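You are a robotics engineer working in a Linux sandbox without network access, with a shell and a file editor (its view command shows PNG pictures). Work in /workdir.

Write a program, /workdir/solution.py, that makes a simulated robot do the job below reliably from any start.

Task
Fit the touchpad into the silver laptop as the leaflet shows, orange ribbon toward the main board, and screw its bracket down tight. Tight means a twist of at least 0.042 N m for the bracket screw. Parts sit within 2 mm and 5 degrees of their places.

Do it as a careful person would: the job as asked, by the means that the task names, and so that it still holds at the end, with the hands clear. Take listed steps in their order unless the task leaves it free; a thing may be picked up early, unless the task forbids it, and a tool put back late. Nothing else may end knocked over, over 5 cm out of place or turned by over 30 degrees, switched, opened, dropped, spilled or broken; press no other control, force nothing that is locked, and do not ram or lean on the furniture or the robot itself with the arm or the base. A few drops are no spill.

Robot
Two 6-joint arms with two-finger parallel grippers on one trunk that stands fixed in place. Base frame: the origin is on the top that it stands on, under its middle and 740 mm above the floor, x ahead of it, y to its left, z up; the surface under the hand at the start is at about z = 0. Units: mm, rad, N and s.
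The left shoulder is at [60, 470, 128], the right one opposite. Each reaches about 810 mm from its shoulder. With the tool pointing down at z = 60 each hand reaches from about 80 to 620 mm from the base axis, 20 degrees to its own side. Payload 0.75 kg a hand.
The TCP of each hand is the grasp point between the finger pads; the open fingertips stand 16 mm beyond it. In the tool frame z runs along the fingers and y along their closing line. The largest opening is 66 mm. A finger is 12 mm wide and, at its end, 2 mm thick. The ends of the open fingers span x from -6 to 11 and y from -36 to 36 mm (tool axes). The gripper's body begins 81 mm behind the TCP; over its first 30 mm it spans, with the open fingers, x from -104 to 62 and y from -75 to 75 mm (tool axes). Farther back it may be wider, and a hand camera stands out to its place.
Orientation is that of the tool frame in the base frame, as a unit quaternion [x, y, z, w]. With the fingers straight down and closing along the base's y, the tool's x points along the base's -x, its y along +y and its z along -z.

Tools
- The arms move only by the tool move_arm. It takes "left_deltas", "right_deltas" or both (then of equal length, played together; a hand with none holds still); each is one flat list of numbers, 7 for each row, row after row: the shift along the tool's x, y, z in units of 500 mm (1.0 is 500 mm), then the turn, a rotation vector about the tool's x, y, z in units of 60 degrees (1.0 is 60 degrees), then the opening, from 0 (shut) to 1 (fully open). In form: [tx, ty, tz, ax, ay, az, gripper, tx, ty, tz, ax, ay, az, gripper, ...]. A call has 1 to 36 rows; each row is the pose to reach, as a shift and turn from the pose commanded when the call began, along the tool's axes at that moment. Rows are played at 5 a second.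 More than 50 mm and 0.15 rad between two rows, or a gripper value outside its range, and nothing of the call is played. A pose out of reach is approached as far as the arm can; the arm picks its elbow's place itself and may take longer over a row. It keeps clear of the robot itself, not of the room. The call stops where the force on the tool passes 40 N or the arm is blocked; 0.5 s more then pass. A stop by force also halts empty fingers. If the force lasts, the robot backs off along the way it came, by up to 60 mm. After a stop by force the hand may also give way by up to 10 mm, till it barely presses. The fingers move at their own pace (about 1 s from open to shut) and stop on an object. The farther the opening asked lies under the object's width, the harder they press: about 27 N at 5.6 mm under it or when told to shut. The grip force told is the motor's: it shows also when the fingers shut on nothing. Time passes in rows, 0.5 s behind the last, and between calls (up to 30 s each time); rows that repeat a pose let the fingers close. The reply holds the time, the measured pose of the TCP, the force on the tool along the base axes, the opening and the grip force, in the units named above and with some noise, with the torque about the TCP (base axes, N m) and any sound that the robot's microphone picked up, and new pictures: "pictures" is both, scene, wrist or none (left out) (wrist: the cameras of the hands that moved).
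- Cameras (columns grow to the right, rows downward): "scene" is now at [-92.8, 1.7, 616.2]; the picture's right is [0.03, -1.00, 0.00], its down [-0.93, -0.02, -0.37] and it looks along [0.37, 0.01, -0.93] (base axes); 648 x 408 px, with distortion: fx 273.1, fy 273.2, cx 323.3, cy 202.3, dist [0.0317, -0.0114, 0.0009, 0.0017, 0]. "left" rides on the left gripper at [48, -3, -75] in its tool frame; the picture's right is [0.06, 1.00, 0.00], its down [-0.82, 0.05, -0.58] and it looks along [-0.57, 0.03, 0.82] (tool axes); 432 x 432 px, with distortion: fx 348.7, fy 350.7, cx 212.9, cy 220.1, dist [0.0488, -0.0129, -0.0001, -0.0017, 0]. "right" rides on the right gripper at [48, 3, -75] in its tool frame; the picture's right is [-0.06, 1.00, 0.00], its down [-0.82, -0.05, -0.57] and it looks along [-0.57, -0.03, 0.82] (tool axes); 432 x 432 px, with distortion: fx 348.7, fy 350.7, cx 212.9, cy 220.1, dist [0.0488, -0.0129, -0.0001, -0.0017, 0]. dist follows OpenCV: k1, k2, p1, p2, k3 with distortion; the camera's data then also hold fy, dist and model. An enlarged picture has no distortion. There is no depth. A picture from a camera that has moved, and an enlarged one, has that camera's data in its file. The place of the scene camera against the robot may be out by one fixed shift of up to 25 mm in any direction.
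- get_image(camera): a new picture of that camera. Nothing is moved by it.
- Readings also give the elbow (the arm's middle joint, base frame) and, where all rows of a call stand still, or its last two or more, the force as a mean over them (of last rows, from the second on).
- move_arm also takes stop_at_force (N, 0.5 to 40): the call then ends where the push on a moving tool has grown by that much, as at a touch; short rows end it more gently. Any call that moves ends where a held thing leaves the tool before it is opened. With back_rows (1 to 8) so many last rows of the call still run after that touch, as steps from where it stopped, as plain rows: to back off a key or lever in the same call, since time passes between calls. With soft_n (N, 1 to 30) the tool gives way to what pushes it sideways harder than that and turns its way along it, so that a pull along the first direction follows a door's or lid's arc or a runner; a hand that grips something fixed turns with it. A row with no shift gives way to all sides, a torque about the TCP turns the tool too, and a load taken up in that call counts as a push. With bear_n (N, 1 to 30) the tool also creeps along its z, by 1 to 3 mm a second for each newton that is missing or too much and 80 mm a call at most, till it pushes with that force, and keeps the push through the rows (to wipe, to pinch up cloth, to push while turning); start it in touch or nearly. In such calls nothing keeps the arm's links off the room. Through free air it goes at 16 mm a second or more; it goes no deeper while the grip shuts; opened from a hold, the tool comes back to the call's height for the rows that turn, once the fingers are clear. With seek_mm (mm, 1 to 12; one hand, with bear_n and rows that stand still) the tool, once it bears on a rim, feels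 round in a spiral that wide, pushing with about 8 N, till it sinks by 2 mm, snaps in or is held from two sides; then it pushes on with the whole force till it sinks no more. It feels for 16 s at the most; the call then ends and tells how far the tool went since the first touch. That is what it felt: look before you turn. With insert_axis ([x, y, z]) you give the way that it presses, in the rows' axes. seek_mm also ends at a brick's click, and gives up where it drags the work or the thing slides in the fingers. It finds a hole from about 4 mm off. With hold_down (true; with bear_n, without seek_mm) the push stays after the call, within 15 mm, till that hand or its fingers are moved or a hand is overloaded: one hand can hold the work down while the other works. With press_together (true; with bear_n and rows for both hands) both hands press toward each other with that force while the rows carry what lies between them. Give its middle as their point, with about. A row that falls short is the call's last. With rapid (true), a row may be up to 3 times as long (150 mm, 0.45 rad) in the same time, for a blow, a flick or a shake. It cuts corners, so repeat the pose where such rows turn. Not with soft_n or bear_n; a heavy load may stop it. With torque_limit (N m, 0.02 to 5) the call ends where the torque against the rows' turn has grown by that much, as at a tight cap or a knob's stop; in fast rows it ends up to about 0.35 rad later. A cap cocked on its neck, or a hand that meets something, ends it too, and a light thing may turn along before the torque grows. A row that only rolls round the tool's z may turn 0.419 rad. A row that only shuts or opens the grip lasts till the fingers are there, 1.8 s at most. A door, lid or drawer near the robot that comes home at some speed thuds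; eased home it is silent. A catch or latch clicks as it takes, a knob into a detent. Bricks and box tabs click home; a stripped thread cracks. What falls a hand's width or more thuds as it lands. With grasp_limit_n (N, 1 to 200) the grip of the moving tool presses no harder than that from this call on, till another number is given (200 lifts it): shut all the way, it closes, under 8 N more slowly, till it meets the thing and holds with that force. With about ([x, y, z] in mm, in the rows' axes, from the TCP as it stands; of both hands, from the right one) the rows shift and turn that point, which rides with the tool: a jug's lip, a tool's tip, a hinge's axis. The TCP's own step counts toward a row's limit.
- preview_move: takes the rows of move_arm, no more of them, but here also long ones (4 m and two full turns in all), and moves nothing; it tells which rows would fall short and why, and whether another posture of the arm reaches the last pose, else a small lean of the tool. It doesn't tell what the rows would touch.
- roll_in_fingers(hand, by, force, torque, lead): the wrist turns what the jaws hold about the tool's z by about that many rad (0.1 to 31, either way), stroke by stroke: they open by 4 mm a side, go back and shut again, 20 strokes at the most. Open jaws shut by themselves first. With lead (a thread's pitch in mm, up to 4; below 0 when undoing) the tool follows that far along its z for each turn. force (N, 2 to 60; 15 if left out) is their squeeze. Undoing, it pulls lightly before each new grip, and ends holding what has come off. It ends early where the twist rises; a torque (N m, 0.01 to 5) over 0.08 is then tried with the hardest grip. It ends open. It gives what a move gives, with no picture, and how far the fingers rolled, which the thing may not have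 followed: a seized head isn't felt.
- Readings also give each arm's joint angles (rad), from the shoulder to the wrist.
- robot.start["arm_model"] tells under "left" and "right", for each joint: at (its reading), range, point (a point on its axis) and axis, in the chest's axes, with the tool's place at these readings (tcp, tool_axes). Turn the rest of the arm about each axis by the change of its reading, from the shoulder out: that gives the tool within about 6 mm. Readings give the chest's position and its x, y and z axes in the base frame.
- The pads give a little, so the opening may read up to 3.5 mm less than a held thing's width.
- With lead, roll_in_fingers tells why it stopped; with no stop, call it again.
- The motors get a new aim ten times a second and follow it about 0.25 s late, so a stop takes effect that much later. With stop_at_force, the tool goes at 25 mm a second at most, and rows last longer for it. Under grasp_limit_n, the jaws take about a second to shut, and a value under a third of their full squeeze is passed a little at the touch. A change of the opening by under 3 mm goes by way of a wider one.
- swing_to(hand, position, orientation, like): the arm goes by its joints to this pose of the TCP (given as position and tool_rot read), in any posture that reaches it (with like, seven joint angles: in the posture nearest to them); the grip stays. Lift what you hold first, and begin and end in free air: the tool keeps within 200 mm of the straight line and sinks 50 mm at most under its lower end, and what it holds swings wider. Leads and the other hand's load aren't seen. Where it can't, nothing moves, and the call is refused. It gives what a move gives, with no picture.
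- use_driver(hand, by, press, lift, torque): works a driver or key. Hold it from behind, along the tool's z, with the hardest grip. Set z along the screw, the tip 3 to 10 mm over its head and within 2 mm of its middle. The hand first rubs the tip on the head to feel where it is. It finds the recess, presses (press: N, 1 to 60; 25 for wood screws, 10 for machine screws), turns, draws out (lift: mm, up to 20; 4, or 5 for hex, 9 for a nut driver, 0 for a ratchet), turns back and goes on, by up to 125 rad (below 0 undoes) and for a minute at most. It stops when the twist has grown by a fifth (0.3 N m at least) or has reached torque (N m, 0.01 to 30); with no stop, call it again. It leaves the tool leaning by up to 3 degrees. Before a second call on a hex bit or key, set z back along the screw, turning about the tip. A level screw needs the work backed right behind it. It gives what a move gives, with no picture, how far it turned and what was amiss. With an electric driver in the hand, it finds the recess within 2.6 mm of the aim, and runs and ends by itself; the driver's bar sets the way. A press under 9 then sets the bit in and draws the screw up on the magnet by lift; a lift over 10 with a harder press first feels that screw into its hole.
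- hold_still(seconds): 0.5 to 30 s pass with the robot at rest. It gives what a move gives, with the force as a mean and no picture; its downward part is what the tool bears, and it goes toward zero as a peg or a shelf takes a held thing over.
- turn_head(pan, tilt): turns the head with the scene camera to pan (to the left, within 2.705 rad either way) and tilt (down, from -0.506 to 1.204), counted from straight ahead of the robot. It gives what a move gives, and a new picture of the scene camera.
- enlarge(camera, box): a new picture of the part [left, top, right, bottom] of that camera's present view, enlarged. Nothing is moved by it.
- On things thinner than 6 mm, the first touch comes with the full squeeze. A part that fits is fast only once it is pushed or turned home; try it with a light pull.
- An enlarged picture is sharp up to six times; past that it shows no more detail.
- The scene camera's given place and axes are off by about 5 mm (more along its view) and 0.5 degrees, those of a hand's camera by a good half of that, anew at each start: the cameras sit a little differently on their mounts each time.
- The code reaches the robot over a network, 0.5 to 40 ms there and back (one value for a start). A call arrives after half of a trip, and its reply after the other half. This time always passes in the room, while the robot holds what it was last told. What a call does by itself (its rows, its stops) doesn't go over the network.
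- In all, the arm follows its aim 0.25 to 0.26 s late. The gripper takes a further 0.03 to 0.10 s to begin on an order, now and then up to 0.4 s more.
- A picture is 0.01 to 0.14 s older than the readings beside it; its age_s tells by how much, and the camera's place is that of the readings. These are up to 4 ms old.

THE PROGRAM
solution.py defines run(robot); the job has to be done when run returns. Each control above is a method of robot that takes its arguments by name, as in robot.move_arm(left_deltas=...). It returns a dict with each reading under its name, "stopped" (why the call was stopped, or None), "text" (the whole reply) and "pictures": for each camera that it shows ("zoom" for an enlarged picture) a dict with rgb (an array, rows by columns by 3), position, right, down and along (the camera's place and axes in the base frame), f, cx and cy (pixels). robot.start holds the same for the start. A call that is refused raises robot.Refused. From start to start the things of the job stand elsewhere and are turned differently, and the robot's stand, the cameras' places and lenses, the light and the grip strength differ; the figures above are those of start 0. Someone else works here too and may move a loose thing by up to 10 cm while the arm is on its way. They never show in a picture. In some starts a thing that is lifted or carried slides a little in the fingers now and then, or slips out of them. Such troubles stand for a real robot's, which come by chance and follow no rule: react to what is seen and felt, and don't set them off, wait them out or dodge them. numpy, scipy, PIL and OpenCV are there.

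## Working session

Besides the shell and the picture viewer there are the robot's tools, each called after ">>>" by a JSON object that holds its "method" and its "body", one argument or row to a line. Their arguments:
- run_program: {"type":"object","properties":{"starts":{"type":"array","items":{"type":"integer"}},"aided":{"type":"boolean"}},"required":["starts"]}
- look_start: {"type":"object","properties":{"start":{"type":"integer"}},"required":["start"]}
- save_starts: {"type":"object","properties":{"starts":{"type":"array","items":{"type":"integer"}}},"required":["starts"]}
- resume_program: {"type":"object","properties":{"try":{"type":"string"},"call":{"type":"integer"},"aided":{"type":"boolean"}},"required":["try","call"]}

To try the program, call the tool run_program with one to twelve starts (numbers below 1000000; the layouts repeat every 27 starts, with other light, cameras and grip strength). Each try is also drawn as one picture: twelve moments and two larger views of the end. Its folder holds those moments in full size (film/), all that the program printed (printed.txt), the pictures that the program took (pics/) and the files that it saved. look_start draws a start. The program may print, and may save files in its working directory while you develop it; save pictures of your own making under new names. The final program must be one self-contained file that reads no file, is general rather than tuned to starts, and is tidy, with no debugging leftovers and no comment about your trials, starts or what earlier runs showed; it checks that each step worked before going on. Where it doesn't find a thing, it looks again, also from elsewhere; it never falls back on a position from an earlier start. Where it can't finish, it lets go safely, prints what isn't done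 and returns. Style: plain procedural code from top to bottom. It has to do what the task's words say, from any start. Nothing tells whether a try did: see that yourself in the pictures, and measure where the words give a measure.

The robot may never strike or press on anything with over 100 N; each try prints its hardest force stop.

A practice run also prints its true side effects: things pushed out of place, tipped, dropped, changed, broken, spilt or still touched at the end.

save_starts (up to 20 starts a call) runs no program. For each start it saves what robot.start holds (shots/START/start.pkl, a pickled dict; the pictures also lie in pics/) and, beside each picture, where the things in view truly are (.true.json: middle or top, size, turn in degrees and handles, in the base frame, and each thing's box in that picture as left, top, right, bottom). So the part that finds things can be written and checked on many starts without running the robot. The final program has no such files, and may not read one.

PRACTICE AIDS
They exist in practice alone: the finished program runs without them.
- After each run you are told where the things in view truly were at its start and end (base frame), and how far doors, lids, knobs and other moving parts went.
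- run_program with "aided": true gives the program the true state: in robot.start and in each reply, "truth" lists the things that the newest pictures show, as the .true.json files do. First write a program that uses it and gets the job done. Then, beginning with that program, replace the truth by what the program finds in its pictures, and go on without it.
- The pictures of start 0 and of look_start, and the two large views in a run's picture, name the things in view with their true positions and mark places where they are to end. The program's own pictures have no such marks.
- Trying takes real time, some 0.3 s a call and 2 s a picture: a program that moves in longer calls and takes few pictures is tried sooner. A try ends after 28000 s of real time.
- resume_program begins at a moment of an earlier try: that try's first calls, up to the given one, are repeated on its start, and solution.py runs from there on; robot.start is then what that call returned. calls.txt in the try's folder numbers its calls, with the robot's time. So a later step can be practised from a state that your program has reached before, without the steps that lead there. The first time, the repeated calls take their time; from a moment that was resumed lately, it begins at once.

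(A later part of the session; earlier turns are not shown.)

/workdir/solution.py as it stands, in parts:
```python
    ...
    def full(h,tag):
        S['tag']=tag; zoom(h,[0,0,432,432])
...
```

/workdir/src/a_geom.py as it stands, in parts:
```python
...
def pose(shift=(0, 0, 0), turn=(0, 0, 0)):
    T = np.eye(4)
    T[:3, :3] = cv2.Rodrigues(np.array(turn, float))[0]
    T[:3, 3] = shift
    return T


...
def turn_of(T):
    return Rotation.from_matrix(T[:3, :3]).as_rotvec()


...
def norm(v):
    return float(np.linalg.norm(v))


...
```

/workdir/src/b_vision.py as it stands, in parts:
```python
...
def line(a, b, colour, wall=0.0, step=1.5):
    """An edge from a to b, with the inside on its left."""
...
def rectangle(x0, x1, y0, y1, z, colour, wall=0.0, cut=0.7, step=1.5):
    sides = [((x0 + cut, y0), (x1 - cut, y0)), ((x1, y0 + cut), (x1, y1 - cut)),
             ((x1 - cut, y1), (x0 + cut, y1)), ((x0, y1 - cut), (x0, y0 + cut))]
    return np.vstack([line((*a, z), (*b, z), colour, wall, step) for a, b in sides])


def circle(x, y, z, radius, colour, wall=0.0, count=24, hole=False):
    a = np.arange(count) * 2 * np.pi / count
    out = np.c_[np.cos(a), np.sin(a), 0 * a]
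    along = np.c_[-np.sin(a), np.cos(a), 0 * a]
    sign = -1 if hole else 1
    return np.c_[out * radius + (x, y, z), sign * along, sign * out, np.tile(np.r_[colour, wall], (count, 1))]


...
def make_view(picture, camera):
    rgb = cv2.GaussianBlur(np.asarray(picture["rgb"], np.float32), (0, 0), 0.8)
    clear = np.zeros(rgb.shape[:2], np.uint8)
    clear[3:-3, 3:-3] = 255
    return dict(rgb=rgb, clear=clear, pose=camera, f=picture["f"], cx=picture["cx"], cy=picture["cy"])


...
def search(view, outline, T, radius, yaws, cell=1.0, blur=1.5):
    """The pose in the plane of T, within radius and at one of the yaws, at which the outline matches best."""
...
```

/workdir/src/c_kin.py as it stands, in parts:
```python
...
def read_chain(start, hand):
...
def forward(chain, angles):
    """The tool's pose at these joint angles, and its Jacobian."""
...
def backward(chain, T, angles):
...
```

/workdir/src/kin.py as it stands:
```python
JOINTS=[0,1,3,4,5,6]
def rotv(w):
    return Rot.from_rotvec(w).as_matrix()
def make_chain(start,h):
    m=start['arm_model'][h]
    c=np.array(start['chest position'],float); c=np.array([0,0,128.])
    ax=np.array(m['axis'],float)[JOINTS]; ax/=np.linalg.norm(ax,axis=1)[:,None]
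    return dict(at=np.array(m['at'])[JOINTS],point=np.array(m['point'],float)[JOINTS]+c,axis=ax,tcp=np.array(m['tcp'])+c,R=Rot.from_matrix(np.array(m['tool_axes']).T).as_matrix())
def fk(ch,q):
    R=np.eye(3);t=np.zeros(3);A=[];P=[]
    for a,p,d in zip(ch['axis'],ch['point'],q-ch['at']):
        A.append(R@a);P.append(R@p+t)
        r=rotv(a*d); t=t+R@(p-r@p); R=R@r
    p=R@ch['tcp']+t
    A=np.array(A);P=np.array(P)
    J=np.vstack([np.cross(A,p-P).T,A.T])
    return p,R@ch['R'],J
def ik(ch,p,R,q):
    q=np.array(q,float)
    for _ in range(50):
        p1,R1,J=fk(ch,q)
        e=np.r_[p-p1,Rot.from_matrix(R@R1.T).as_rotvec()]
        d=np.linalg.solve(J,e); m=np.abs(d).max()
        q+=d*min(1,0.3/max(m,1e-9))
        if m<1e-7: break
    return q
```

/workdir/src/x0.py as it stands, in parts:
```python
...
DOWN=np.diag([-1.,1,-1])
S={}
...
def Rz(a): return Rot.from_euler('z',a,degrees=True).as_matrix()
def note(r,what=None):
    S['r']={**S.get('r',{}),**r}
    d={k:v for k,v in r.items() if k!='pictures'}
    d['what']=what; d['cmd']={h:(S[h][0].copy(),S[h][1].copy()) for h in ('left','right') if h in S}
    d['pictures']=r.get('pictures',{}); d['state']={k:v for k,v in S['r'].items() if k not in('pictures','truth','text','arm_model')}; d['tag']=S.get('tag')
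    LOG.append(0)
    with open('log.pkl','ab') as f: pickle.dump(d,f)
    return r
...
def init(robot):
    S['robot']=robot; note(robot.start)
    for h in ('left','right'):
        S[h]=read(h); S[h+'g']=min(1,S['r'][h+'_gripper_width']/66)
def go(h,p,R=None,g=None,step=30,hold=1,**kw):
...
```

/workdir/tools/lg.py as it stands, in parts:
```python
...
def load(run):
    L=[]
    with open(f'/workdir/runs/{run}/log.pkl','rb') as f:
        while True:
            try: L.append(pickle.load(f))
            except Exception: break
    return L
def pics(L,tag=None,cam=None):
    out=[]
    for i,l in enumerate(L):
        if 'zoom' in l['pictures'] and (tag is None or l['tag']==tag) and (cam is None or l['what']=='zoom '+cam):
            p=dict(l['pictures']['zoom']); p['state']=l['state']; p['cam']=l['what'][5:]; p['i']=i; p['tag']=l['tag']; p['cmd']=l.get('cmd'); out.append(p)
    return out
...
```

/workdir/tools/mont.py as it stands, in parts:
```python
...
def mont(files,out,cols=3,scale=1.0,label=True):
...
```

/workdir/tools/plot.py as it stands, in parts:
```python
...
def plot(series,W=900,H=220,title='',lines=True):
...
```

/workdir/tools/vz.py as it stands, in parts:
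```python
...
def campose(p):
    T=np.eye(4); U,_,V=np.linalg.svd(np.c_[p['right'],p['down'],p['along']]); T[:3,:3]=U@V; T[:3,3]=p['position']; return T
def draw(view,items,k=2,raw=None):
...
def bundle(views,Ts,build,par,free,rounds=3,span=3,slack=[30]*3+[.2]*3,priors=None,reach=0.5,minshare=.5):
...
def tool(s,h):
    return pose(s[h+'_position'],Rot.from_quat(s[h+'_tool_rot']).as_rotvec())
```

```bash
cd /workdir; cat > /tmp/t.py <<'EOF'
from tools.vz import *
MT=pickle.load(open('/tmp/MT.pkl','rb'))
def edge(a,b,out,n):
    a,b=np.array(a,float),np.array(b,float); t=(np.arange(n)+1)/(n+1)
    return np.c_[a+np.outer(t,b-a),np.tile(np.r_[(b-a)/norm(b-a),out,-LIGHT,0],(n,1))]
def fingers(p,v):
    o=np.vstack([edge((p['xa'],p['y0'],p['za']),(p['xb'],p['y0'],p['zb']),(0,-1,0.3),14),
      edge((p['xb2'],p['y0'],p['zb']),(p['xc'],p['y1'],-15),(-1,-1,0),24),
      edge((p['xa'],p['y0']+.3,p['za']),(p['xa'],1.2,p['za']),(1,0,0),4),
      edge((p['xa'],p['yd'],p['za']),(p['xe'],p['ye'],-5),(1,0,0),24)])
    o[:,1]+=v['w']/2
    m=o.copy(); m[:,[1,4,7]]*=-1
    return np.vstack([o,m])
par=dict(xa=8.7,xb=-1.2,xb2=-1.2,za=15.5,zb=15.5,y0=0,y1=0,xc=-6.5,yd=1.5,xe=12.9,ye=10.4)
V=[];Ts=[];keys=[]
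for r in ('007_start0','007_start2','007_start3','007_start9'):
    L=load(r)
    for h in ('left','right'):
        vs=[]
        for p in pics(L,'tips',h):
            v=make_view(p,MT[r,h][1]); v['w']=p['state'][h+'_gripper_width']; vs.append(v)
        v=vs[-1]; o=fingers(par,v); o[:,2]-=15
        T,sc=search(v,o,at(z=15),6,[0],0.3); T=T@at(z=-15)
        for reach in (3,2): T,sh,_=fit([(v,fingers(par,v)) for v in vs],T,[3,3,3,.005,.005,.005],reach,np.eye(4))
        V.append(vs);Ts.append(T);keys.append((r,h))
par=bundle(V,Ts,fingers,par,[k for k in par if k!='xb'],3,span=8,slack=[.3,.3,1.5,.003,.003,.003],priors=[np.eye(4)]*8,minshare=.1)
par=bundle(V,Ts,fingers,par,[k for k in par if k!='xb'],8,slack=[.3,.3,1.5,.003,.003,.003],priors=[np.eye(4)]*8,minshare=.1)
for k,T,vs in zip(keys,Ts,V):
    print(k,gap(np.eye(4),T)*[1,1,1,57,57,57],'vs nominal',gap(MT[k][0],inv(T)@MT[k][1])*[1,1,1,57,57,57],[v['w'] for v in vs][2:])
    for sel in ([0],[1,2],[3,4]):
        T2,sh,_=fit([(vs[i],fingers(par,vs[i])) for i in sel],T,[3,3,3,.005,.005,.005],1)
        print('     ',sel,gap(T@at(z=15),T2@at(z=15))*[1,1,1,57,57,57],round(sh,2))
EOF
python3 - < /tmp/t.py
cat > /tmp/t3.py <<'EOF'
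from tools.vz import *
MT=pickle.load(open('/tmp/MT.pkl','rb'))
def pad(p,v=None):
    w=p['w']
    fr=np.vstack([rectangle(p['x0']-w,p['x1']+w,p['y0']-w,p['y1']+w,0,LIGHT,cut=1.1),rectangle(p['x0']+w,p['x1']-w,p['y0']+w,p['y1']-w,0,-LIGHT,cut=1.1)])
    ou=rectangle(-48,48,-p['b'],p['b'],0,GREEN,1.0,cut=2.1)
    o=np.vstack([fr,ou]); o=o[(np.abs(o[:,0])>13)|(o[:,1]<0)]
    return np.vstack([o,line((-p['ox'],26.5,p['oz']),(-p['ox'],22,p['oz']),WARM),line((p['ox'],22,p['oz']),(p['ox'],26.5,p['oz']),WARM),line((8,p['oy'],p['oz']),(-8,p['oy'],p['oz']),WARM),
      line((-10,p['cy'],p['oz']),(10,p['cy'],p['oz']),LIGHT),line((-p['cx'],19.5,p['oz']),(-p['cx'],15.5,p['oz']),LIGHT),line((p['cx'],15.5,p['oz']),(p['cx'],19.5,p['oz']),LIGHT)])
def bracket(p,v=None):
    t=1.2
    o=rectangle(-64,64,-p['b'],p['b'],0,LIGHT,t); o=o[np.abs(o[:,0])>46]
    return np.vstack([o]+[circle(x*p['X'],0,0,p['R'],LIGHT,t,36,True) for x in(-1,0,1)]+[circle(x*p['hx'],y*p['hy'],0,p['r'] if y else p['r0'],LIGHT,t,16,True) for x in (-1,1) for y in(-1,0,1)])
def rack(p,v=None):
    return np.vstack([rectangle(-65,65,-p['b'],p['b'],0,WARM,10)]+[circle(x*p['d'],p['y'],p['z'],p['r'],-LIGHT,4) for x in (-1.5,-.5,.5,1.5)])
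ims=[]
for n,f,par,z in (('green touchpad',pad,dict(w=.4,x0=-29.2,x1=39.2,y0=-21.3,y1=21.3,b=27,ox=9,oy=27,oz=.3,cy=15,cx=11),16),('touchpad bracket',bracket,dict(b=20,X=26,R=9,hx=58,hy=14,r=2,r0=2),13.2),('screw rack',rack,dict(b=20,d=32.5,y=0,z=7.5,r=3.4),10)):
    V=[];Ts=[];o=f(par);out=[]
    for r in ('007_start0','007_start2','007_start3','007_start9'):
        L=load(r); t={t['name']:t for t in L[1]['truth']}[n]
        for p in pics(L,n):
            h=p['cam'];ch=read_chain(L[0],h);M0,M,dq=MT[r,h]
            q=backward(ch,campose(p)@inv(M0),np.array(p['state'][h+'_joint angles'])[JOINTS])
            v=make_view(p,forward(ch,q+dq)[0]@M)
            cv2.fillPoly(v['clear'],[np.array([[0,140],[105,115],[118,185],[10,432],[0,432]]),np.array([[432,140],[320,115],[308,185],[400,432],[432,432]])],0)
            T0=at(*t['centre'][:2],z,np.radians(t['yaw']))
            T,sc=search(v,o,T0,15,np.radians(np.arange(-3,4,3)),1.0)
            T,sh,I=fit([(v,o)],T,[30]*3+[.2]*3,3)
            print(n,r,'%.2f/%.2f'%(sc,sh),(gap(T0,T)*[1,1,1,57,57,57]).round(1))
            V.append(v);Ts.append(T)
    par=bundle(V,Ts,f,par,list(par),5)
    ims.append(draw(V[1],[(f(par),Ts[1])],2.5)[:900,250:800])
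mont(ims,'/tmp/a.png',3)
EOF
python3 - < /tmp/t3.py
```

```text
mad px 0.387 xa=8.51(0.06) xb2=-1.56(0.06) za=14.89(0.25) zb=14.98(0.25) y0=-0.14(0.01) y1=2.63(0.07) xc=-11.82(0.18) yd=1.44(0.03) xe=12.52(0.09) ye=10.27(0.19)
mad px 0.370 xa=8.52(0.05) xb2=-1.55(0.05) za=14.89(0.25) zb=14.97(0.25) y0=-0.14(0.00) y1=2.60(0.04) xc=-11.73(0.12) yd=1.43(0.01) xe=12.47(0.08) ye=10.39(0.13)
('007_start0', 'left') [ 0.156 -0.108  0.067 -0.086  0.01   0.136] vs nominal [-2.939  0.771  3.729 -0.034  0.111 -0.123] [65.9, 33.1, 33.1, 10.1]
      [0] [ 0.076 -0.038 -0.084  0.19   0.04   0.042] 0.87
      [1, 2] [ 0.024  0.035 -0.048  0.128  0.023  0.033] 0.96
      [3, 4] [-0.13   0.022  0.327  0.035  0.011  0.085] 1.0
('007_start0', 'right') [ 0.172 -0.185  0.259  0.079  0.054 -0.018] vs nominal [ 2.15  -1.418 -0.267 -0.413 -0.046  0.081] [65.9, 33.1, 33.1, 10.1]
      [0] [ 0.117 -0.112 -0.132 -0.26  -0.037 -0.092] 0.91
      [1, 2] [ 0.027  0.009 -0.07  -0.063 -0.03  -0.017] 0.91
      [3, 4] [-0.149 -0.01   0.308 -0.033 -0.089 -0.065] 1.0
('007_start2', 'left') [-0.042 -0.11   0.358 -0.192 -0.063 -0.132] vs nominal [ 0.605 -0.116 -3.193 -0.096  0.247  0.098] [66.0, 32.9, 32.9, 9.9]
      [0] [ 0.041 -0.036 -0.008  0.197  0.02   0.054] 0.93
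      [1, 2] [-0.034  0.043  0.069  0.149  0.03   0.05 ] 0.94
      [3, 4] [ 0.114  0.014 -0.275  0.059  0.047  0.088] 1.0
('007_start2', 'right') [ 0.219 -0.992  0.738  0.065  0.048  0.466] vs nominal [ 1.47  -0.987 -5.457 -0.174 -0.035 -0.437] [66.0, 32.9, 32.9, 9.9]
      [0] [ 0.06  -0.1   -0.015 -0.19   0.035 -0.05 ] 0.94
      [1, 2] [-0.036 -0.019  0.076 -0.17   0.013 -0.063] 0.98
      [3, 4] [ 0.121 -0.002 -0.296 -0.092  0.021 -0.107] 1.0
('007_start3', 'left') [-0.117  0.043 -0.121  0.055 -0.011  0.127] vs nominal [-0.295 -1.488 -0.073 -0.258 -0.211 -0.13 ] [65.9, 33.1, 33.1, 10.1]
      [0] [ 0.094 -0.053 -0.116  0.163  0.051  0.045] 0.97
      [1, 2] [ 0.021  0.026 -0.048  0.121  0.017  0.042] 0.99
      [3, 4] [-0.138  0.029  0.346  0.045  0.051  0.096] 1.0
('007_start3', 'right') [ 0.017 -0.424 -0.905 -0.024  0.011 -0.143] vs nominal [-3.46   2.478  0.035 -0.092 -0.145  0.096] [65.9, 33.1, 33.1, 10.1]
      [0] [ 0.11  -0.063 -0.215 -0.117  0.028 -0.027] 0.86
      [1, 2] [ 0.028 -0.011 -0.053 -0.114  0.068 -0.044] 0.86
      [3, 4] [-0.118 -0.017  0.304 -0.088  0.051 -0.138] 1.0
('007_start9', 'left') [ 0.146  0.487 -0.274 -0.016 -0.073  0.217] vs nominal [-4.417  0.941  2.049  0.049  0.347 -0.223] [65.9, 33.0, 33.0, 9.9]
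      [0] [ 0.057 -0.029 -0.044  0.254  0.034  0.084] 0.97
      [1, 2] [-0.008  0.045  0.001  0.218 -0.007  0.079] 1.0
      [3, 4] [-0.042  0.019  0.094  0.105  0.002  0.123] 1.0
('007_start9', 'right') [-0.558  0.708 -0.105  0.047  0.065  0.287] vs nominal [ 4.417 -0.612  1.189 -0.114 -0.419 -0.303] [65.9, 33.0, 33.0, 9.9]
      [0] [ 0.117 -0.101 -0.21  -0.201 -0.024 -0.06 ] 0.9
      [1, 2] [-0.008  0.014  0.02   0.012  0.018  0.016] 0.92
      [3, 4] [-0.043 -0.007  0.089  0.012 -0.008 -0.05 ] 1.0
green touchpad 007_start0 0.42/0.89 [-0.3 -0.2 -2.4  0.  -0.3 -0.2]
green touchpad 007_start0 0.47/0.83 [-0.7 -0.8 -1.3  0.1 -0.3 -0.3]
green touchpad 007_start0 0.44/0.86 [-0.3 -0.  -0.   0.4  1.1 -0.3]
green touchpad 007_start2 0.43/0.86 [ 2.3 -2.9 -2.9 -0.   0.  -0.1]
green touchpad 007_start2 0.51/0.83 [ 2.  -3.3 -1.4 -0.1 -0.3 -0.1]
green touchpad 007_start2 0.47/0.83 [ 2.5 -2.2  0.1  0.5  0.9 -0.1]
green touchpad 007_start3 0.44/0.87 [-0.9 -1.6 -2.1  0.1 -0.3  0. ]
green touchpad 007_start3 0.53/0.82 [-1.  -1.9 -0.2  0.1 -0.5 -0. ]
green touchpad 007_start3 0.48/0.88 [-0.5 -0.8  0.9 -0.1  0.9 -0. ]
green touchpad 007_start9 0.40/0.88 [-3.8 -0.8 -1.7  0.3 -0.4  0.5]
green touchpad 007_start9 0.53/0.82 [-4.  -0.9  0.2  0.2 -0.6  0.5]
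green touchpad 007_start9 0.46/0.86 [-3.3  0.2  0.9  0.2  0.8  0.4]
mad px 0.131 w=0.54(0.00) x0=-28.49(0.01) x1=40.24(0.01) y0=-21.35(0.01) y1=21.10(0.01) b=26.76(0.01) ox=9.24(0.02) oy=26.94(0.02) oz=0.16(0.04) cy=14.49(0.02) cx=11.23(0.02)
touchpad bracket 007_start0 0.55/1.00 [ 0.3  1.4  2.2  0.9 -0.6 -0.1]
touchpad bracket 007_start0 0.62/0.98 [ 0.3  1.1  1.   0.1 -0.1 -0.3]
touchpad bracket 007_start0 0.59/0.98 [ 0.4  0.8  1.1  0.1 -0.2 -0.3]
touchpad bracket 007_start2 0.52/1.00 [ 2.9 -0.3  0.2  0.3 -0.2 -0. ]
touchpad bracket 007_start2 0.58/0.99 [ 2.8 -0.1  0.4  0.1 -0.1 -0.1]
touchpad bracket 007_start2 0.47/0.99 [ 2.8 -0.5  0.1 -0.  -0.1 -0.2]
touchpad bracket 007_start3 0.53/1.00 [-1.   0.   1.2  0.6 -0.3  0.1]
touchpad bracket 007_start3 0.53/1.00 [-0.8  0.1  1.1  0.5 -0.2  0.1]
touchpad bracket 007_start3 0.65/1.00 [-0.4  0.1  0.5  0.2 -0.2  0. ]
touchpad bracket 007_start9 0.50/1.00 [-3.5  0.5  1.9  1.2 -0.4  0.6]
touchpad bracket 007_start9 0.55/0.98 [-3.4  0.8  1.5  0.6 -0.2  0.5]
touchpad bracket 007_start9 0.45/0.99 [-3.   0.6  0.4  0.2 -0.9  0.5]
mad px 0.143 b=19.99(0.02) X=26.08(0.01) R=9.16(0.01) hx=58.17(0.02) hy=14.09(0.02) r=2.02(0.01) r0=1.98(0.02)
screw rack 007_start0 0.63/1.00 [ 1.7 -1.  -0.7 -0.2 -0.   0.2]
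screw rack 007_start0 0.84/1.00 [ 2.4 -0.2 -0.1 -0.3 -0.   0.1]
screw rack 007_start2 0.68/0.99 [-1.7  1.3 -1.1 -0.2  0.1  0.1]
screw rack 007_start2 0.83/1.00 [-1.8  2.  -1.  -0.1  0.2  0.1]
screw rack 007_start3 0.68/0.94 [ 1.2  1.3  1.8 -0.5  0.2 -0.5]
screw rack 007_start3 0.81/0.99 [ 1.1  1.7  1.2 -0.1  0.1 -0.5]
screw rack 007_start9 0.60/0.94 [ 3.5 -0.5  1.8  0.  -0.   0.3]
screw rack 007_start9 0.82/0.99 [ 3.7  0.1  1.2 -0.1  0.1  0.2]
mad px 0.063 b=20.05(0.01) d=32.19(0.03) y=0.04(0.02) z=7.67(0.07) r=3.24(0.01)
```

```bash
cd /workdir; python3 -c "
import cv2
im=cv2.imread('/tmp/a.png'); cv2.imwrite('/tmp/a.png',im[:750,:1100])"
```

```text
(no output)
```

View /tmp/a.png

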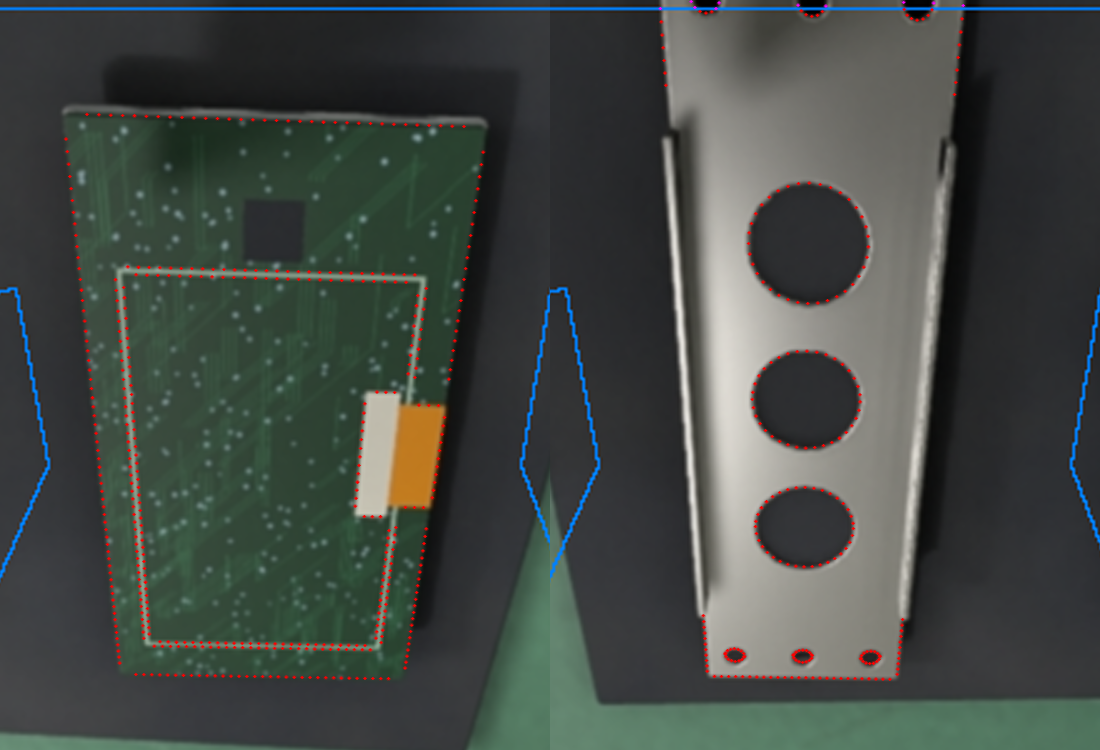

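```bash
cd /workdir; cat > /tmp/t.py <<'EOF'
from tools.vz import *
L=load('006_start0')[0]; h='right'; ch=read_chain(L[0],h)
def fuse(ch,s,h):
    q=np.array(s[h+'_joint angles'])[JOINTS]; T,J=forward(ch,q); w=1/np.array([.06]*3+[.0008]*3)
    A=np.vstack([J*w[:,None],np.eye(6)/.0006]); return q+np.linalg.lstsq(A,np.r_[gap(T,tool(s,h))*w,np.zeros(6)],rcond=None)[0],J,q
def table(L,ch,h):
    D=[]
    for l in L[3:]:
        if h+'_position' not in l: continue
        q,J,qr=fuse(ch,l,h); C=np.eye(4);C[:3,3],C[:3,:3]=l['cmd'][h]; qc=backward(ch,C,q)
        D.append((np.full(6,l['t']),qc,q,J.T@np.r_[np.array(l[h+'_wrist_force'])/1000,l[h+'_moment']],qr))
    return np.array(D)
D=table(L,ch,h)[2:]
def reg(D):
  for j in range(6):
    e=(D[:,1,j]-D[:,2,j])*1000; c=np.polyfit(D[:,3,j],e,1); print('  j%d mrad/Nm %.1f off %.1f res %.1f  range e %.0f %.0f tau %.2f %.2f'%(j,*c,np.std(e-np.polyval(c,D[:,3,j])),e.min(),e.max(),D[:,3,j].min(),D[:,3,j].max()))
reg(D)
print(np.unique(D[:,4,3]))
for r in ('007_start3','007_start9'):
    L=load(r); print(r); reg(table(L[75:125],read_chain(L[0],h),h))
print(((D[-15:,2]-D[0,1])*1000).round(1))
print(((D[9:45:2,2]-D[0,1])*1000).round(1).T)
EOF
python3 - < /tmp/t.py
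```

```text
  j0 mrad/Nm -2.7 off -0.9 res 2.5  range e -6 4 tau -0.57 0.49
  j1 mrad/Nm 7.3 off -8.2 res 10.9  range e -27 7 tau -1.21 1.14
  j2 mrad/Nm -3.1 off 1.5 res 3.9  range e -12 14 tau -3.53 3.20
  j3 mrad/Nm -11.7 off 8.9 res 2.8  range e 2 17 tau -0.34 0.30
  j4 mrad/Nm 2.4 off -2.0 res 4.5  range e -14 8 tau -2.20 1.74
  j5 mrad/Nm -51.0 off -3.5 res 2.6  range e -11 3 tau -0.07 0.07
[-0.047 -0.045 -0.044 -0.042 -0.038 -0.037 -0.035 -0.033 -0.031 -0.026 -0.021 -0.019 -0.014 -0.012 -0.01  -0.009 -0.007 -0.005  0.     0.005  0.007  0.014  0.016  0.017  0.019  0.021  0.024  0.026
  0.028  0.031]
007_start3
  j0 mrad/Nm -4.1 off -0.9 res 2.3  range e -7 3 tau -0.97 0.76
  j1 mrad/Nm 0.1 off -16.3 res 12.9  range e -32 5 tau -1.57 2.05
  j2 mrad/Nm -3.1 off -3.2 res 5.1  range e -18 15 tau -3.40 3.37
  j3 mrad/Nm 0.7 off 14.8 res 2.8  range e 9 25 tau -0.22 0.26
  j4 mrad/Nm 1.0 off -1.0 res 3.9  range e -9 9 tau -2.29 2.49
  j5 mrad/Nm -51.5 off -4.6 res 3.8  range e -12 2 tau -0.02 0.04
007_start9
  j0 mrad/Nm -3.1 off 0.4 res 3.4  range e -5 7 tau -0.64 0.73
  j1 mrad/Nm -2.8 off -16.8 res 12.1  range e -32 4 tau -1.61 1.69
  j2 mrad/Nm -1.9 off -0.4 res 4.2  range e -12 12 tau -2.89 2.78
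  j3 mrad/Nm 0.3 off 14.6 res 1.9  range e 9 19 tau -0.21 0.29
  j4 mrad/Nm 0.6 off -1.2 res 3.7  range e -9 7 tau -2.18 1.86
  j5 mrad/Nm -50.8 off -4.1 res 4.0  range e -16 3 tau -0.05 0.05
[[ -0.9   7.   -2.9  -9.3   1.1   0.1]
 [ -0.9   7.1  -2.9  -9.4   1.    2. ]
 [ -0.7   7.   -2.7  -9.8   0.7   3.9]
 [  0.8   6.4  -2.4  -8.8   1.6   4.9]
 [  3.    6.7  -2.8  -8.4   3.3   6.9]
 [  3.3   6.6  -3.   -8.3   3.2   7. ]
 [  5.6   7.   -3.4  -7.4   4.   10.3]
 [  7.4   6.9  -3.5  -7.3   4.   11.6]
 [  7.6   7.   -3.7  -7.3   3.9  11.7]
 [  9.5   6.8  -3.4  -7.    4.1  13.6]
 [  9.5   6.9  -3.6  -7.    4.   13.6]
 [  9.9  11.9 -11.4   0.6  17.5  14.4]
 [  9.9  12.4 -11.9   0.6  17.6  14.4]
 [ 11.9  12.2 -12.9   1.1  17.1  16.3]
 [ 11.9  12.5 -13.4   1.1  16.8  16.3]]
[[  0.5   5.5   5.7   9.4  11.9  18.3  22.3  25.   31.   32.3  38.2  37.9  35.9  32.4  27.   22.5  20.3  15.9]
 [  0.8   1.4   3.    5.9   8.6  15.2  18.5  26.9  27.9  29.8  36.1  37.6  37.7  36.6  36.9  36.4  36.   34.6]
 [-10.7  -9.5  -9.9  -9.7  -9.  -10.9 -13.1 -22.7 -25.4 -26.4 -33.6 -36.7 -37.  -34.7 -30.6 -27.7 -21.7 -20. ]
 [ -8.5  -8.8  -0.1  -0.1   7.2   7.2  14.4  17.5  17.3  26.2  26.9  28.1  23.9  21.3  18.9  16.4   6.7   5.3]
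 [ 11.    8.4   8.8   8.5  11.3  18.1  18.8  28.   31.3  31.1  39.6  41.5  38.5  32.9  27.4  27.7  17.7  15.4]
 [  4.1  10.4  11.   12.   13.3  21.1  25.4  26.7  32.7  32.8  39.4  39.2  38.3  34.7  29.8  24.7  22.2  19.2]]
```

```bash
cd /workdir; cat src/x0.py src/kin.py - > solution.py <<'EOF'
def run(robot):
    t0=time.time()
    init(robot)
    h='right'; ch=make_chain(robot.start,h)
    go('left',[250,367,220])
    go('right',[200,-150,250])
    go('right',[140,-28,150],Rz(90)@DOWN)
    go('right',[140,-28,90],g=0.2)
    q0=ik(ch,*S[h],np.array(S['r'][h+'_joint angles'])[JOINTS])
    for j,st,n in ((5,1,24),(0,0.4,30),(3,1,30),(4,1,30),(2,1,36),(1,1,36)):
        S['tag']='rest'; go(h,*fk(ch,q0)[:2],hold=0)
        note(robot.hold_still(seconds=25))
        S['tag']='j%d'%j
        for k in list(range(n))+list(range(n,-1,-1)):
            go(h,*fk(ch,q0+np.eye(6)[j]*k*st/1000)[:2],hold=0)
    print(time.time()-t0)
EOF
```

```text
(no output)
```

>>> {"method": "run_program", "body": {
  "starts": [0]
}}

```text
start 0: the program ran to its end; ended at 443 s after 394 calls; force stops 0; side effects: none; picture: runs/008_start0/film.png
truly, at the start (base frame, mm): green touchpad middle [277.0, 342.0, 14.0], turned -103.0 degrees; touchpad bracket middle [190.0, 367.0, 16.0], turned -108.0 degrees; leaflet middle [497.0, 49.0, 133.0], turned -97.0 degrees; small screwdriver middle [325.0, -286.0, 76.0], turned -85.0 degrees; silver laptop middle [208.0, 30.0, 10.0], turned -90.0 degrees; screwdriver stand middle [324.0, -285.0, 23.0], turned -85.0 degrees; parts board middle [234.0, 354.0, 6.0], turned -106.0 degrees; duct tape middle [530.0, -390.0, 24.0], turned -90.0 degrees; screw rack middle [14.0, -237.0, 7.0], turned -77.0 degrees; mug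 middle [520.0, 430.0, 48.0], turned 60.0 degrees
truly, at the end (base frame, mm): green touchpad middle [277.0, 342.0, 14.0], turned -103.0 degrees; touchpad bracket middle [190.0, 367.0, 16.0], turned -108.0 degrees; silver laptop middle [208.0, 30.0, 10.0], turned -90.0 degrees; parts board middle [234.0, 354.0, 6.0], turned -106.0 degrees; screw rack middle [14.0, -237.0, 7.0], turned -77.0 degrees; small screwdriver middle [325.0, -286.0, 76.0], turned -85.0 degrees; mug middle [520.0, 430.0, 48.0], turned 60.0 degrees; leaflet middle [497.0, 49.0, 133.0], turned -97.0 degrees
382.7899136543274
```

```bash
cd /workdir; sed -n '/^def fuse/,/^    return np.array(D)/p' /tmp/t.py | sed 's/for l in L\[3:\]/for l in L/' >> tools/vz.py; python3 - <<'EOF'
from tools.vz import *
L=load('008_start0'); h='right'; ch=read_chain(L[0],h); ims=[]
for j in range(6):
    D=table([l for l in L if l['tag']=='j%d'%j],ch,h); t=D[:,0,0]-D[0,0,0]
    ims.append(plot([(t,(D[:,2,k]-D[0,2,k])*1000) for k in range(6)]+[(t,(D[:,1,j]-D[0,1,j])*1000)],W=700,H=280,title='ramp j%d (blue0 red1 green2 orange3 purple4 black5)'%j))
    print((D[0,1]-D[0,2])*1000)
mont(ims,'/tmp/a.png',2)
EOF
```

```text
[-0.239 -5.62   4.997  6.685 -6.756 -4.966]
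[-0.977 -6.404  5.18   7.131 -6.556 -4.775]
[-1.286 -5.62   3.623 10.361 -6.402 -3.09 ]
[-1.682 -2.477 -1.15   9.786  0.106 -3.687]
[-0.448 -5.115  5.912  6.403 -8.415 -1.555]
[ 1.108 -0.604  2.357  5.413 -3.513 -1.908]
```

View /tmp/a.png

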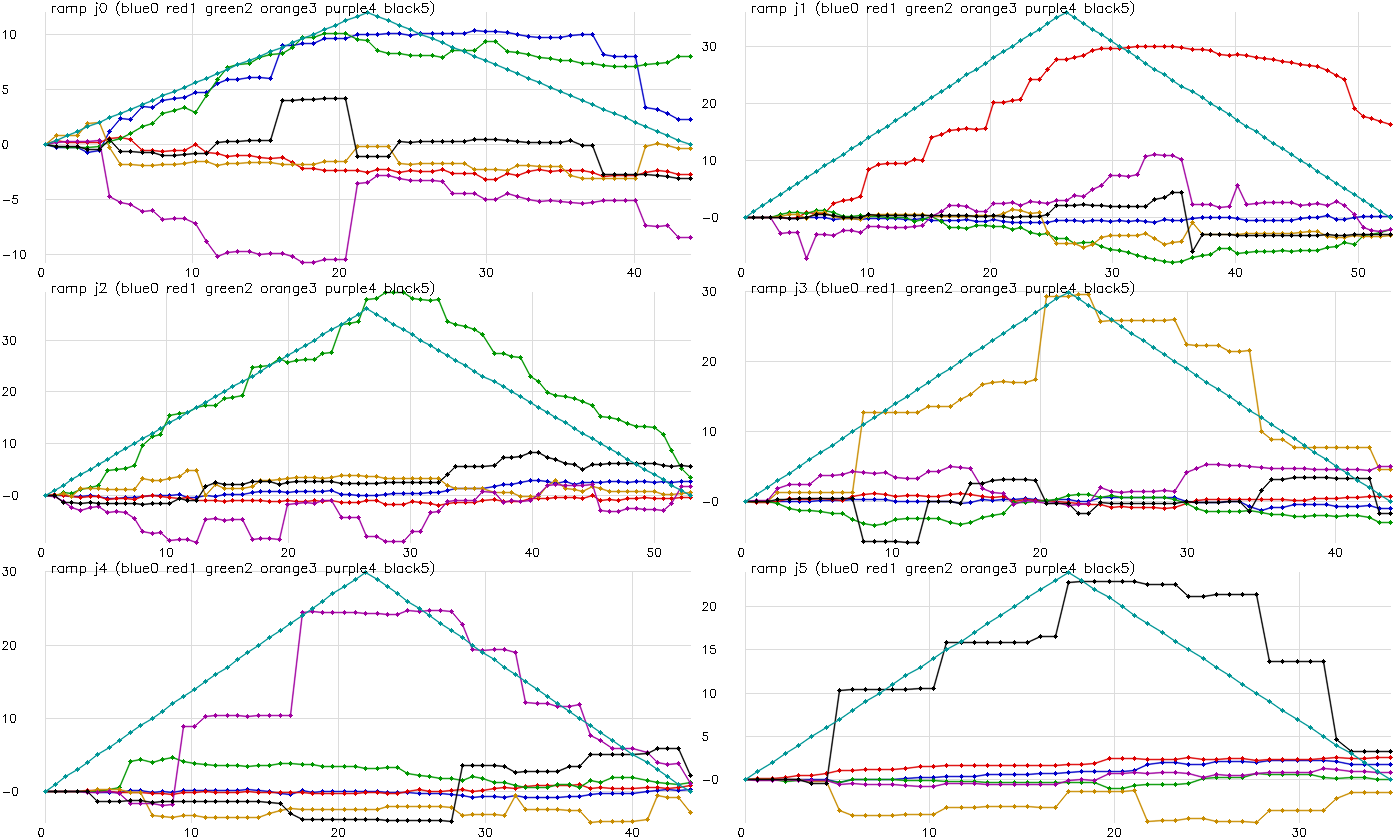

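```bash
cd /workdir; cat > src/d_motion.py <<'EOF'
# ---------------------------------------------------------------- moving an arm
#
# An arm is a dict. Its "angles" are the joint readings, and the true angles differ from them by "offset" and by
# a sag that grows with reach. Friction makes each joint stop short of its aim: "lag" holds the middle and the
# half width of that dead band, learnt from every move, so that the aim can be set just beyond the goal.

OPEN = 66.0
FINGERTIP = 15.0


def read_pose(reply, hand):
    return pose(reply[hand + "_position"], Rotation.from_quat(reply[hand + "_tool_rot"]).as_rotvec())


def camera_pose(picture):
    return pose(picture["position"], turn_of(np.c_[picture["right"], picture["down"], picture["along"]]))


def make_arm(robot, hand):
    start = robot.start
    arm = dict(robot=robot, hand=hand, chain=read_chain(start, hand), aim=read_pose(start, hand), opening=OPEN,
               lens=start["pictures"][hand], offset=np.zeros(9),
               offset_spread=np.diag(np.square([0.02, 0.015, 0.015, 0.05, 0.03, 0.06, 0.01, 0.005, 3.0])),
               lag=np.array([[0, 1.5], [-5, 11], [0, 8], [8, 3], [0, 4], [0, 3]]) / 1000,
               lag_spread=np.tile(np.diag([0.005, 0.003]) ** 2, (6, 1, 1)))
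    arm["mount"] = inv(arm["aim"]) @ camera_pose(arm["lens"])
    take_readings(arm, start)
    return arm


def take_readings(arm, reply):
    hand = arm["hand"]
    angles = np.array(reply[hand + "_joint angles"])[JOINTS]
    T, jacobian = forward(arm["chain"], angles)
    weight = 1 / np.repeat([0.06, 0.0012], 3)
    rows = np.vstack([jacobian * weight[:, None], np.eye(6) / 0.0006])
    wanted = np.r_[gap(T, read_pose(reply, hand)) * weight, np.zeros(6)]
    arm.update(angles=angles + np.linalg.lstsq(rows, wanted, rcond=None)[0], reply=reply,
               width=reply[hand + "_gripper_width"], force=np.array(reply[hand + "_wrist_force"]))


def offset_basis(arm, angles):
    """How the true joint angles depend on the six joint offsets and the two sags."""
    levers = -forward(arm["chain"], angles)[1][2] / 450
    return np.c_[np.eye(6), np.diag(levers)[:, 1:3], np.zeros(6)]


def tip_at(arm, angles):
    """The true pose of the point between the fingertips, on the tool's axis."""
    true = angles + offset_basis(arm, angles) @ arm["offset"]
    return at(z=arm["offset"][8]) @ forward(arm["chain"], true)[0] @ at(z=FINGERTIP)


def tip(arm):
    return tip_at(arm, arm["angles"])


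def angles_for(arm, T, near):
    tool = at(z=-arm["offset"][8]) @ T @ at(z=-FINGERTIP)
    true = backward(arm["chain"], tool, near + arm["offset"][:6])
    return true - offset_basis(arm, true - arm["offset"][:6]) @ arm["offset"]


def lose_aim(arm):
    """After a call that moved the aim by itself, takes the aim to be where the arm rests."""
    arm["aim"] = forward(arm["chain"], arm["angles"] + arm["lag"][:, 0])[0]
    arm["lag_spread"][:, 0, 0] += 0.008 ** 2


def learn_lag(arm, before, wanted):
    lag = backward(arm["chain"], arm["aim"], arm["angles"]) - arm["angles"]
    moved = arm["angles"] - before
    drift = 0.0004 + 0.01 * min(norm(moved[:5]), 0.6)
    for j, spread in enumerate(arm["lag_spread"]):
        spread += np.diag([drift, drift / 2]) ** 2
        sliding = abs(moved[j]) > 0.002
        row = np.array([1, np.sign(moved[j] if sliding else wanted[j] - before[j])])
        surprise = lag[j] - row @ arm["lag"][j]
        if sliding or surprise * row[1] > 0:
            gain = spread @ row / (row @ spread @ row + 0.0012 ** 2)
            arm["lag"][j] += gain * surprise
            spread -= np.outer(gain, row @ spread)
    arm["lag"][:, 1] = np.clip(arm["lag"][:, 1], 0.001, [0.005, 0.02, 0.016, 0.005, 0.007, 0.005])


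def send(arm, aims, **options):
    """Plays a row for each aim (a pose of the tool as the motors read it)."""
    rows = []
    for aim in aims:
        step = inv(arm["aim"]) @ aim
        rows += [*(step[:3, 3] / 500), *(turn_of(step) / (np.pi / 3)), arm["opening"] / OPEN]
    reply = arm["robot"].move_arm(**{arm["hand"] + "_deltas": [float(v) for v in rows]}, **options)
    take_readings(arm, reply)
    arm["aim"] = aims[-1]
    if reply["stopped"] or "bear_n" in options:
        lose_aim(arm)
    return reply


def follow(arm, path, learn=True, **options):
    """Takes the joints through a list of angles, each aim set beyond its goal by the joint's lag."""
    before = arm["angles"]
    steps = np.diff([before, *path], axis=0)
    beyond = arm["lag"][:, 0] + arm["lag"][:, 1] * np.clip(steps * len(path) / 0.0008, -1, 1)
    reply = send(arm, [forward(arm["chain"], angles)[0] for angles in path + beyond], **options)
    if learn and not reply["stopped"]:
        learn_lag(arm, before, path[-1])
    return reply


def move(arm, goal, speed=150.0, **options):
    """Takes the fingertips to a pose along a straight line, at up to speed (mm/s)."""
    start = tip(arm)
    way = gap(start, goal)
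    count = int(np.ceil(1.5 * max(norm(way[:3]) / (speed * 0.2), norm(way[3:]) / 0.1, 0.1)))
    if count > 36:
        move(arm, pose(start[:3, 3] + way[:3] / 2, turn_of(pose(turn=way[3:] / 2) @ start)), speed, **options)
        return move(arm, goal, speed, **options)
    path = [arm["angles"]]
    for part in np.arange(1, count + 1) / count:
        part = part ** 2 * (3 - 2 * part)
        between = pose(start[:3, 3] + part * way[:3], turn_of(pose(turn=part * way[3:]) @ start))
        path.append(angles_for(arm, between, path[-1]))
    return follow(arm, path[1:], **options)


def settle(arm, goal, across=0.3, height=0.4, turn=0.012, point=(0, 0, 0), tries=25):
    """Nudges the arm until a point that rides with the fingertips rests at its goal. Tells whether it does."""
    for _ in range(tries):
        now = tip(arm)
        miss = gap(now @ pose(point), goal @ pose(point))
        if norm(miss[:2]) < across and abs(miss[2]) < height and np.abs(miss[3:]).max() < turn:
            return True
        tool, jacobian = forward(arm["chain"], arm["angles"] + arm["offset"][:6])
        jacobian[:3] += np.cross(jacobian[3:].T, tool[:3, :3] @ np.add(point, (0, 0, FINGERTIP))).T
        step = np.linalg.solve(jacobian, miss)
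        step[3:] *= np.abs(step[3:]) > 0.6 * turn
        step[:3] = np.linalg.solve(jacobian[:3, :3], miss[:3] - jacobian[:3, 3:] @ step[3:])
        follow(arm, [arm["angles"] + step])
    return False


EOF
cat > src/x_dbg.py <<'EOF'
import pickle as _pk, time as _tm
TAG={'tag':None,'n':0,'t0':_tm.time(),'state':{},'arms':{}}
class Spy:
    def __init__(s,robot):
        s._r=robot; s.start=robot.start; s.Refused=robot.Refused; s._log('start',{},robot.start)
    def _log(s,name,kw,r):
        TAG['state'].update({k:v for k,v in r.items() if k not in('pictures','truth','text','arm_model')})
        if 'truth' in r: TAG['truth']=r['truth']
        d=dict(r); d['what']=('zoom '+kw['camera']) if name=='enlarge' else name; d['kw']=kw; d['tag']=TAG['tag']; d['state']=dict(TAG['state']); d['n']=TAG['n']; d.setdefault('pictures',{})
        d['arms']={h:{k:v for k,v in a.items() if k not in('robot','reply','lens')} for h,a in TAG['arms'].items()}
        d['real']=_tm.time()-TAG['t0']
        with open('log.pkl','ab') as f: _pk.dump(d,f)
    def __getattr__(s,name):
        def call(**kw):
            r=getattr(s._r,name)(**kw); TAG['n']+=1; s._log(name,kw,r); return r
        return call
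def dbg(*a):
    with open('dbg.txt','a') as f: print('[%d %.0fs]'%(TAG['n'],TAG['state'].get('t',0)),*[np.round(x,2) if isinstance(x,(float,np.ndarray)) else x for x in a],file=f)
np.set_printoptions(suppress=True,linewidth=200)
DEG=np.array([1,1,1,57.3,57.3,57.3])
_make_arm=make_arm
def make_arm(robot,hand):
    a=_make_arm(robot,hand); TAG['arms'][hand]=a; return a
EOF
cat src/[a-w]_*.py src/x_dbg.py - > solution.py <<'EOF'
def run(robot):
    robot=Spy(robot)
    Lf,Rt=make_arm(robot,'left'),make_arm(robot,'right')
    move(Lf,at(250,367,220)@DOWN)
    move(Rt,at(200,-150,230)@DOWN)
    rng=np.random.default_rng(1)
    for base in (at(140,-28,70,np.pi/2)@DOWN,at(60,-250,70,np.pi/2)@DOWN):
        move(Rt,at(z=50)@base); move(Rt,base)
        for k in range(4):
            G=pose(rng.uniform(-3,3,3))@base
            move(Rt,at(z=20)@G); move(Rt,G,40); dbg('move',gap(G,tip(Rt))*DEG)
            for dz in (0,-1.5,-3,-4.5):
                g=at(z=dz)@G; n=TAG['n']; tr=[]
                for i in range(20):
                    if settle(Rt,g,tries=1): break
                    tr.append('%.1f,%.1f,%.1f'%tuple(gap(g,tip(Rt))[:3]))
                dbg(dz,TAG['n']-n,' | '.join(tr))
            dbg((Rt['lag'].T*1000).round(0).tolist())
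EOF
```

```text
(no output)
```

>>> {"method": "run_program", "body": {
  "starts": [3]
}}

```text
start 3: the program ran to its end; ended at 228 s after 280 calls; force stops 0; side effects: none; picture: runs/009_start3/film.png
truly, at the start (base frame, mm): green touchpad middle [266.0, 362.0, 14.0], turned -85.0 degrees; touchpad bracket middle [176.0, 359.0, 16.0], turned -90.0 degrees; small screwdriver middle [326.0, -292.0, 76.0], turned -93.0 degrees; screwdriver stand middle [326.0, -292.0, 23.0], turned -93.0 degrees; leaflet middle [496.0, -5.0, 133.0], turned -94.0 degrees; duct tape middle [530.0, -390.0, 24.0], turned -90.0 degrees; silver laptop middle [208.0, 30.0, 10.0], turned -90.0 degrees; blue drive carton middle [250.0, -560.0, 9.0], turned -95.0 degrees; screw rack middle [87.0, -260.0, 7.0], turned -62.0 degrees; parts board middle [221.0, 361.0, 6.0], turned -88.0 degrees; mug middle [520.0, 430.0, 48.0], turned 60.0 degrees; green memory carton middle [110.0, -570.0, 9.0], turned -86.0 degrees
truly, at the end (base frame, mm): green touchpad middle [266.0, 362.0, 14.0], turned -85.0 degrees; touchpad bracket middle [176.0, 359.0, 16.0], turned -90.0 degrees; bracket screw middle [65.0, -217.0, 14.0], turned -62.0 degrees; bracket screw middle [80.0, -246.0, 14.0], turned -62.0 degrees; bracket screw middle [95.0, -274.0, 14.0], turned -62.0 degrees; screw rack middle [87.0, -260.0, 7.0], turned -62.0 degrees; parts board middle [221.0, 361.0, 6.0], turned -88.0 degrees; small screwdriver middle [326.0, -292.0, 76.0], turned -93.0 degrees; screwdriver stand middle [326.0, -292.0, 23.0], turned -93.0 degrees; silver laptop middle [208.0, 30.0, 10.0], turned -90.0 degrees; mug middle [520.0, 430.0, 48.0], turned 60.0 degrees; blue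 drive carton middle [250.0, -560.0, 9.0], turned -95.0 degrees
```

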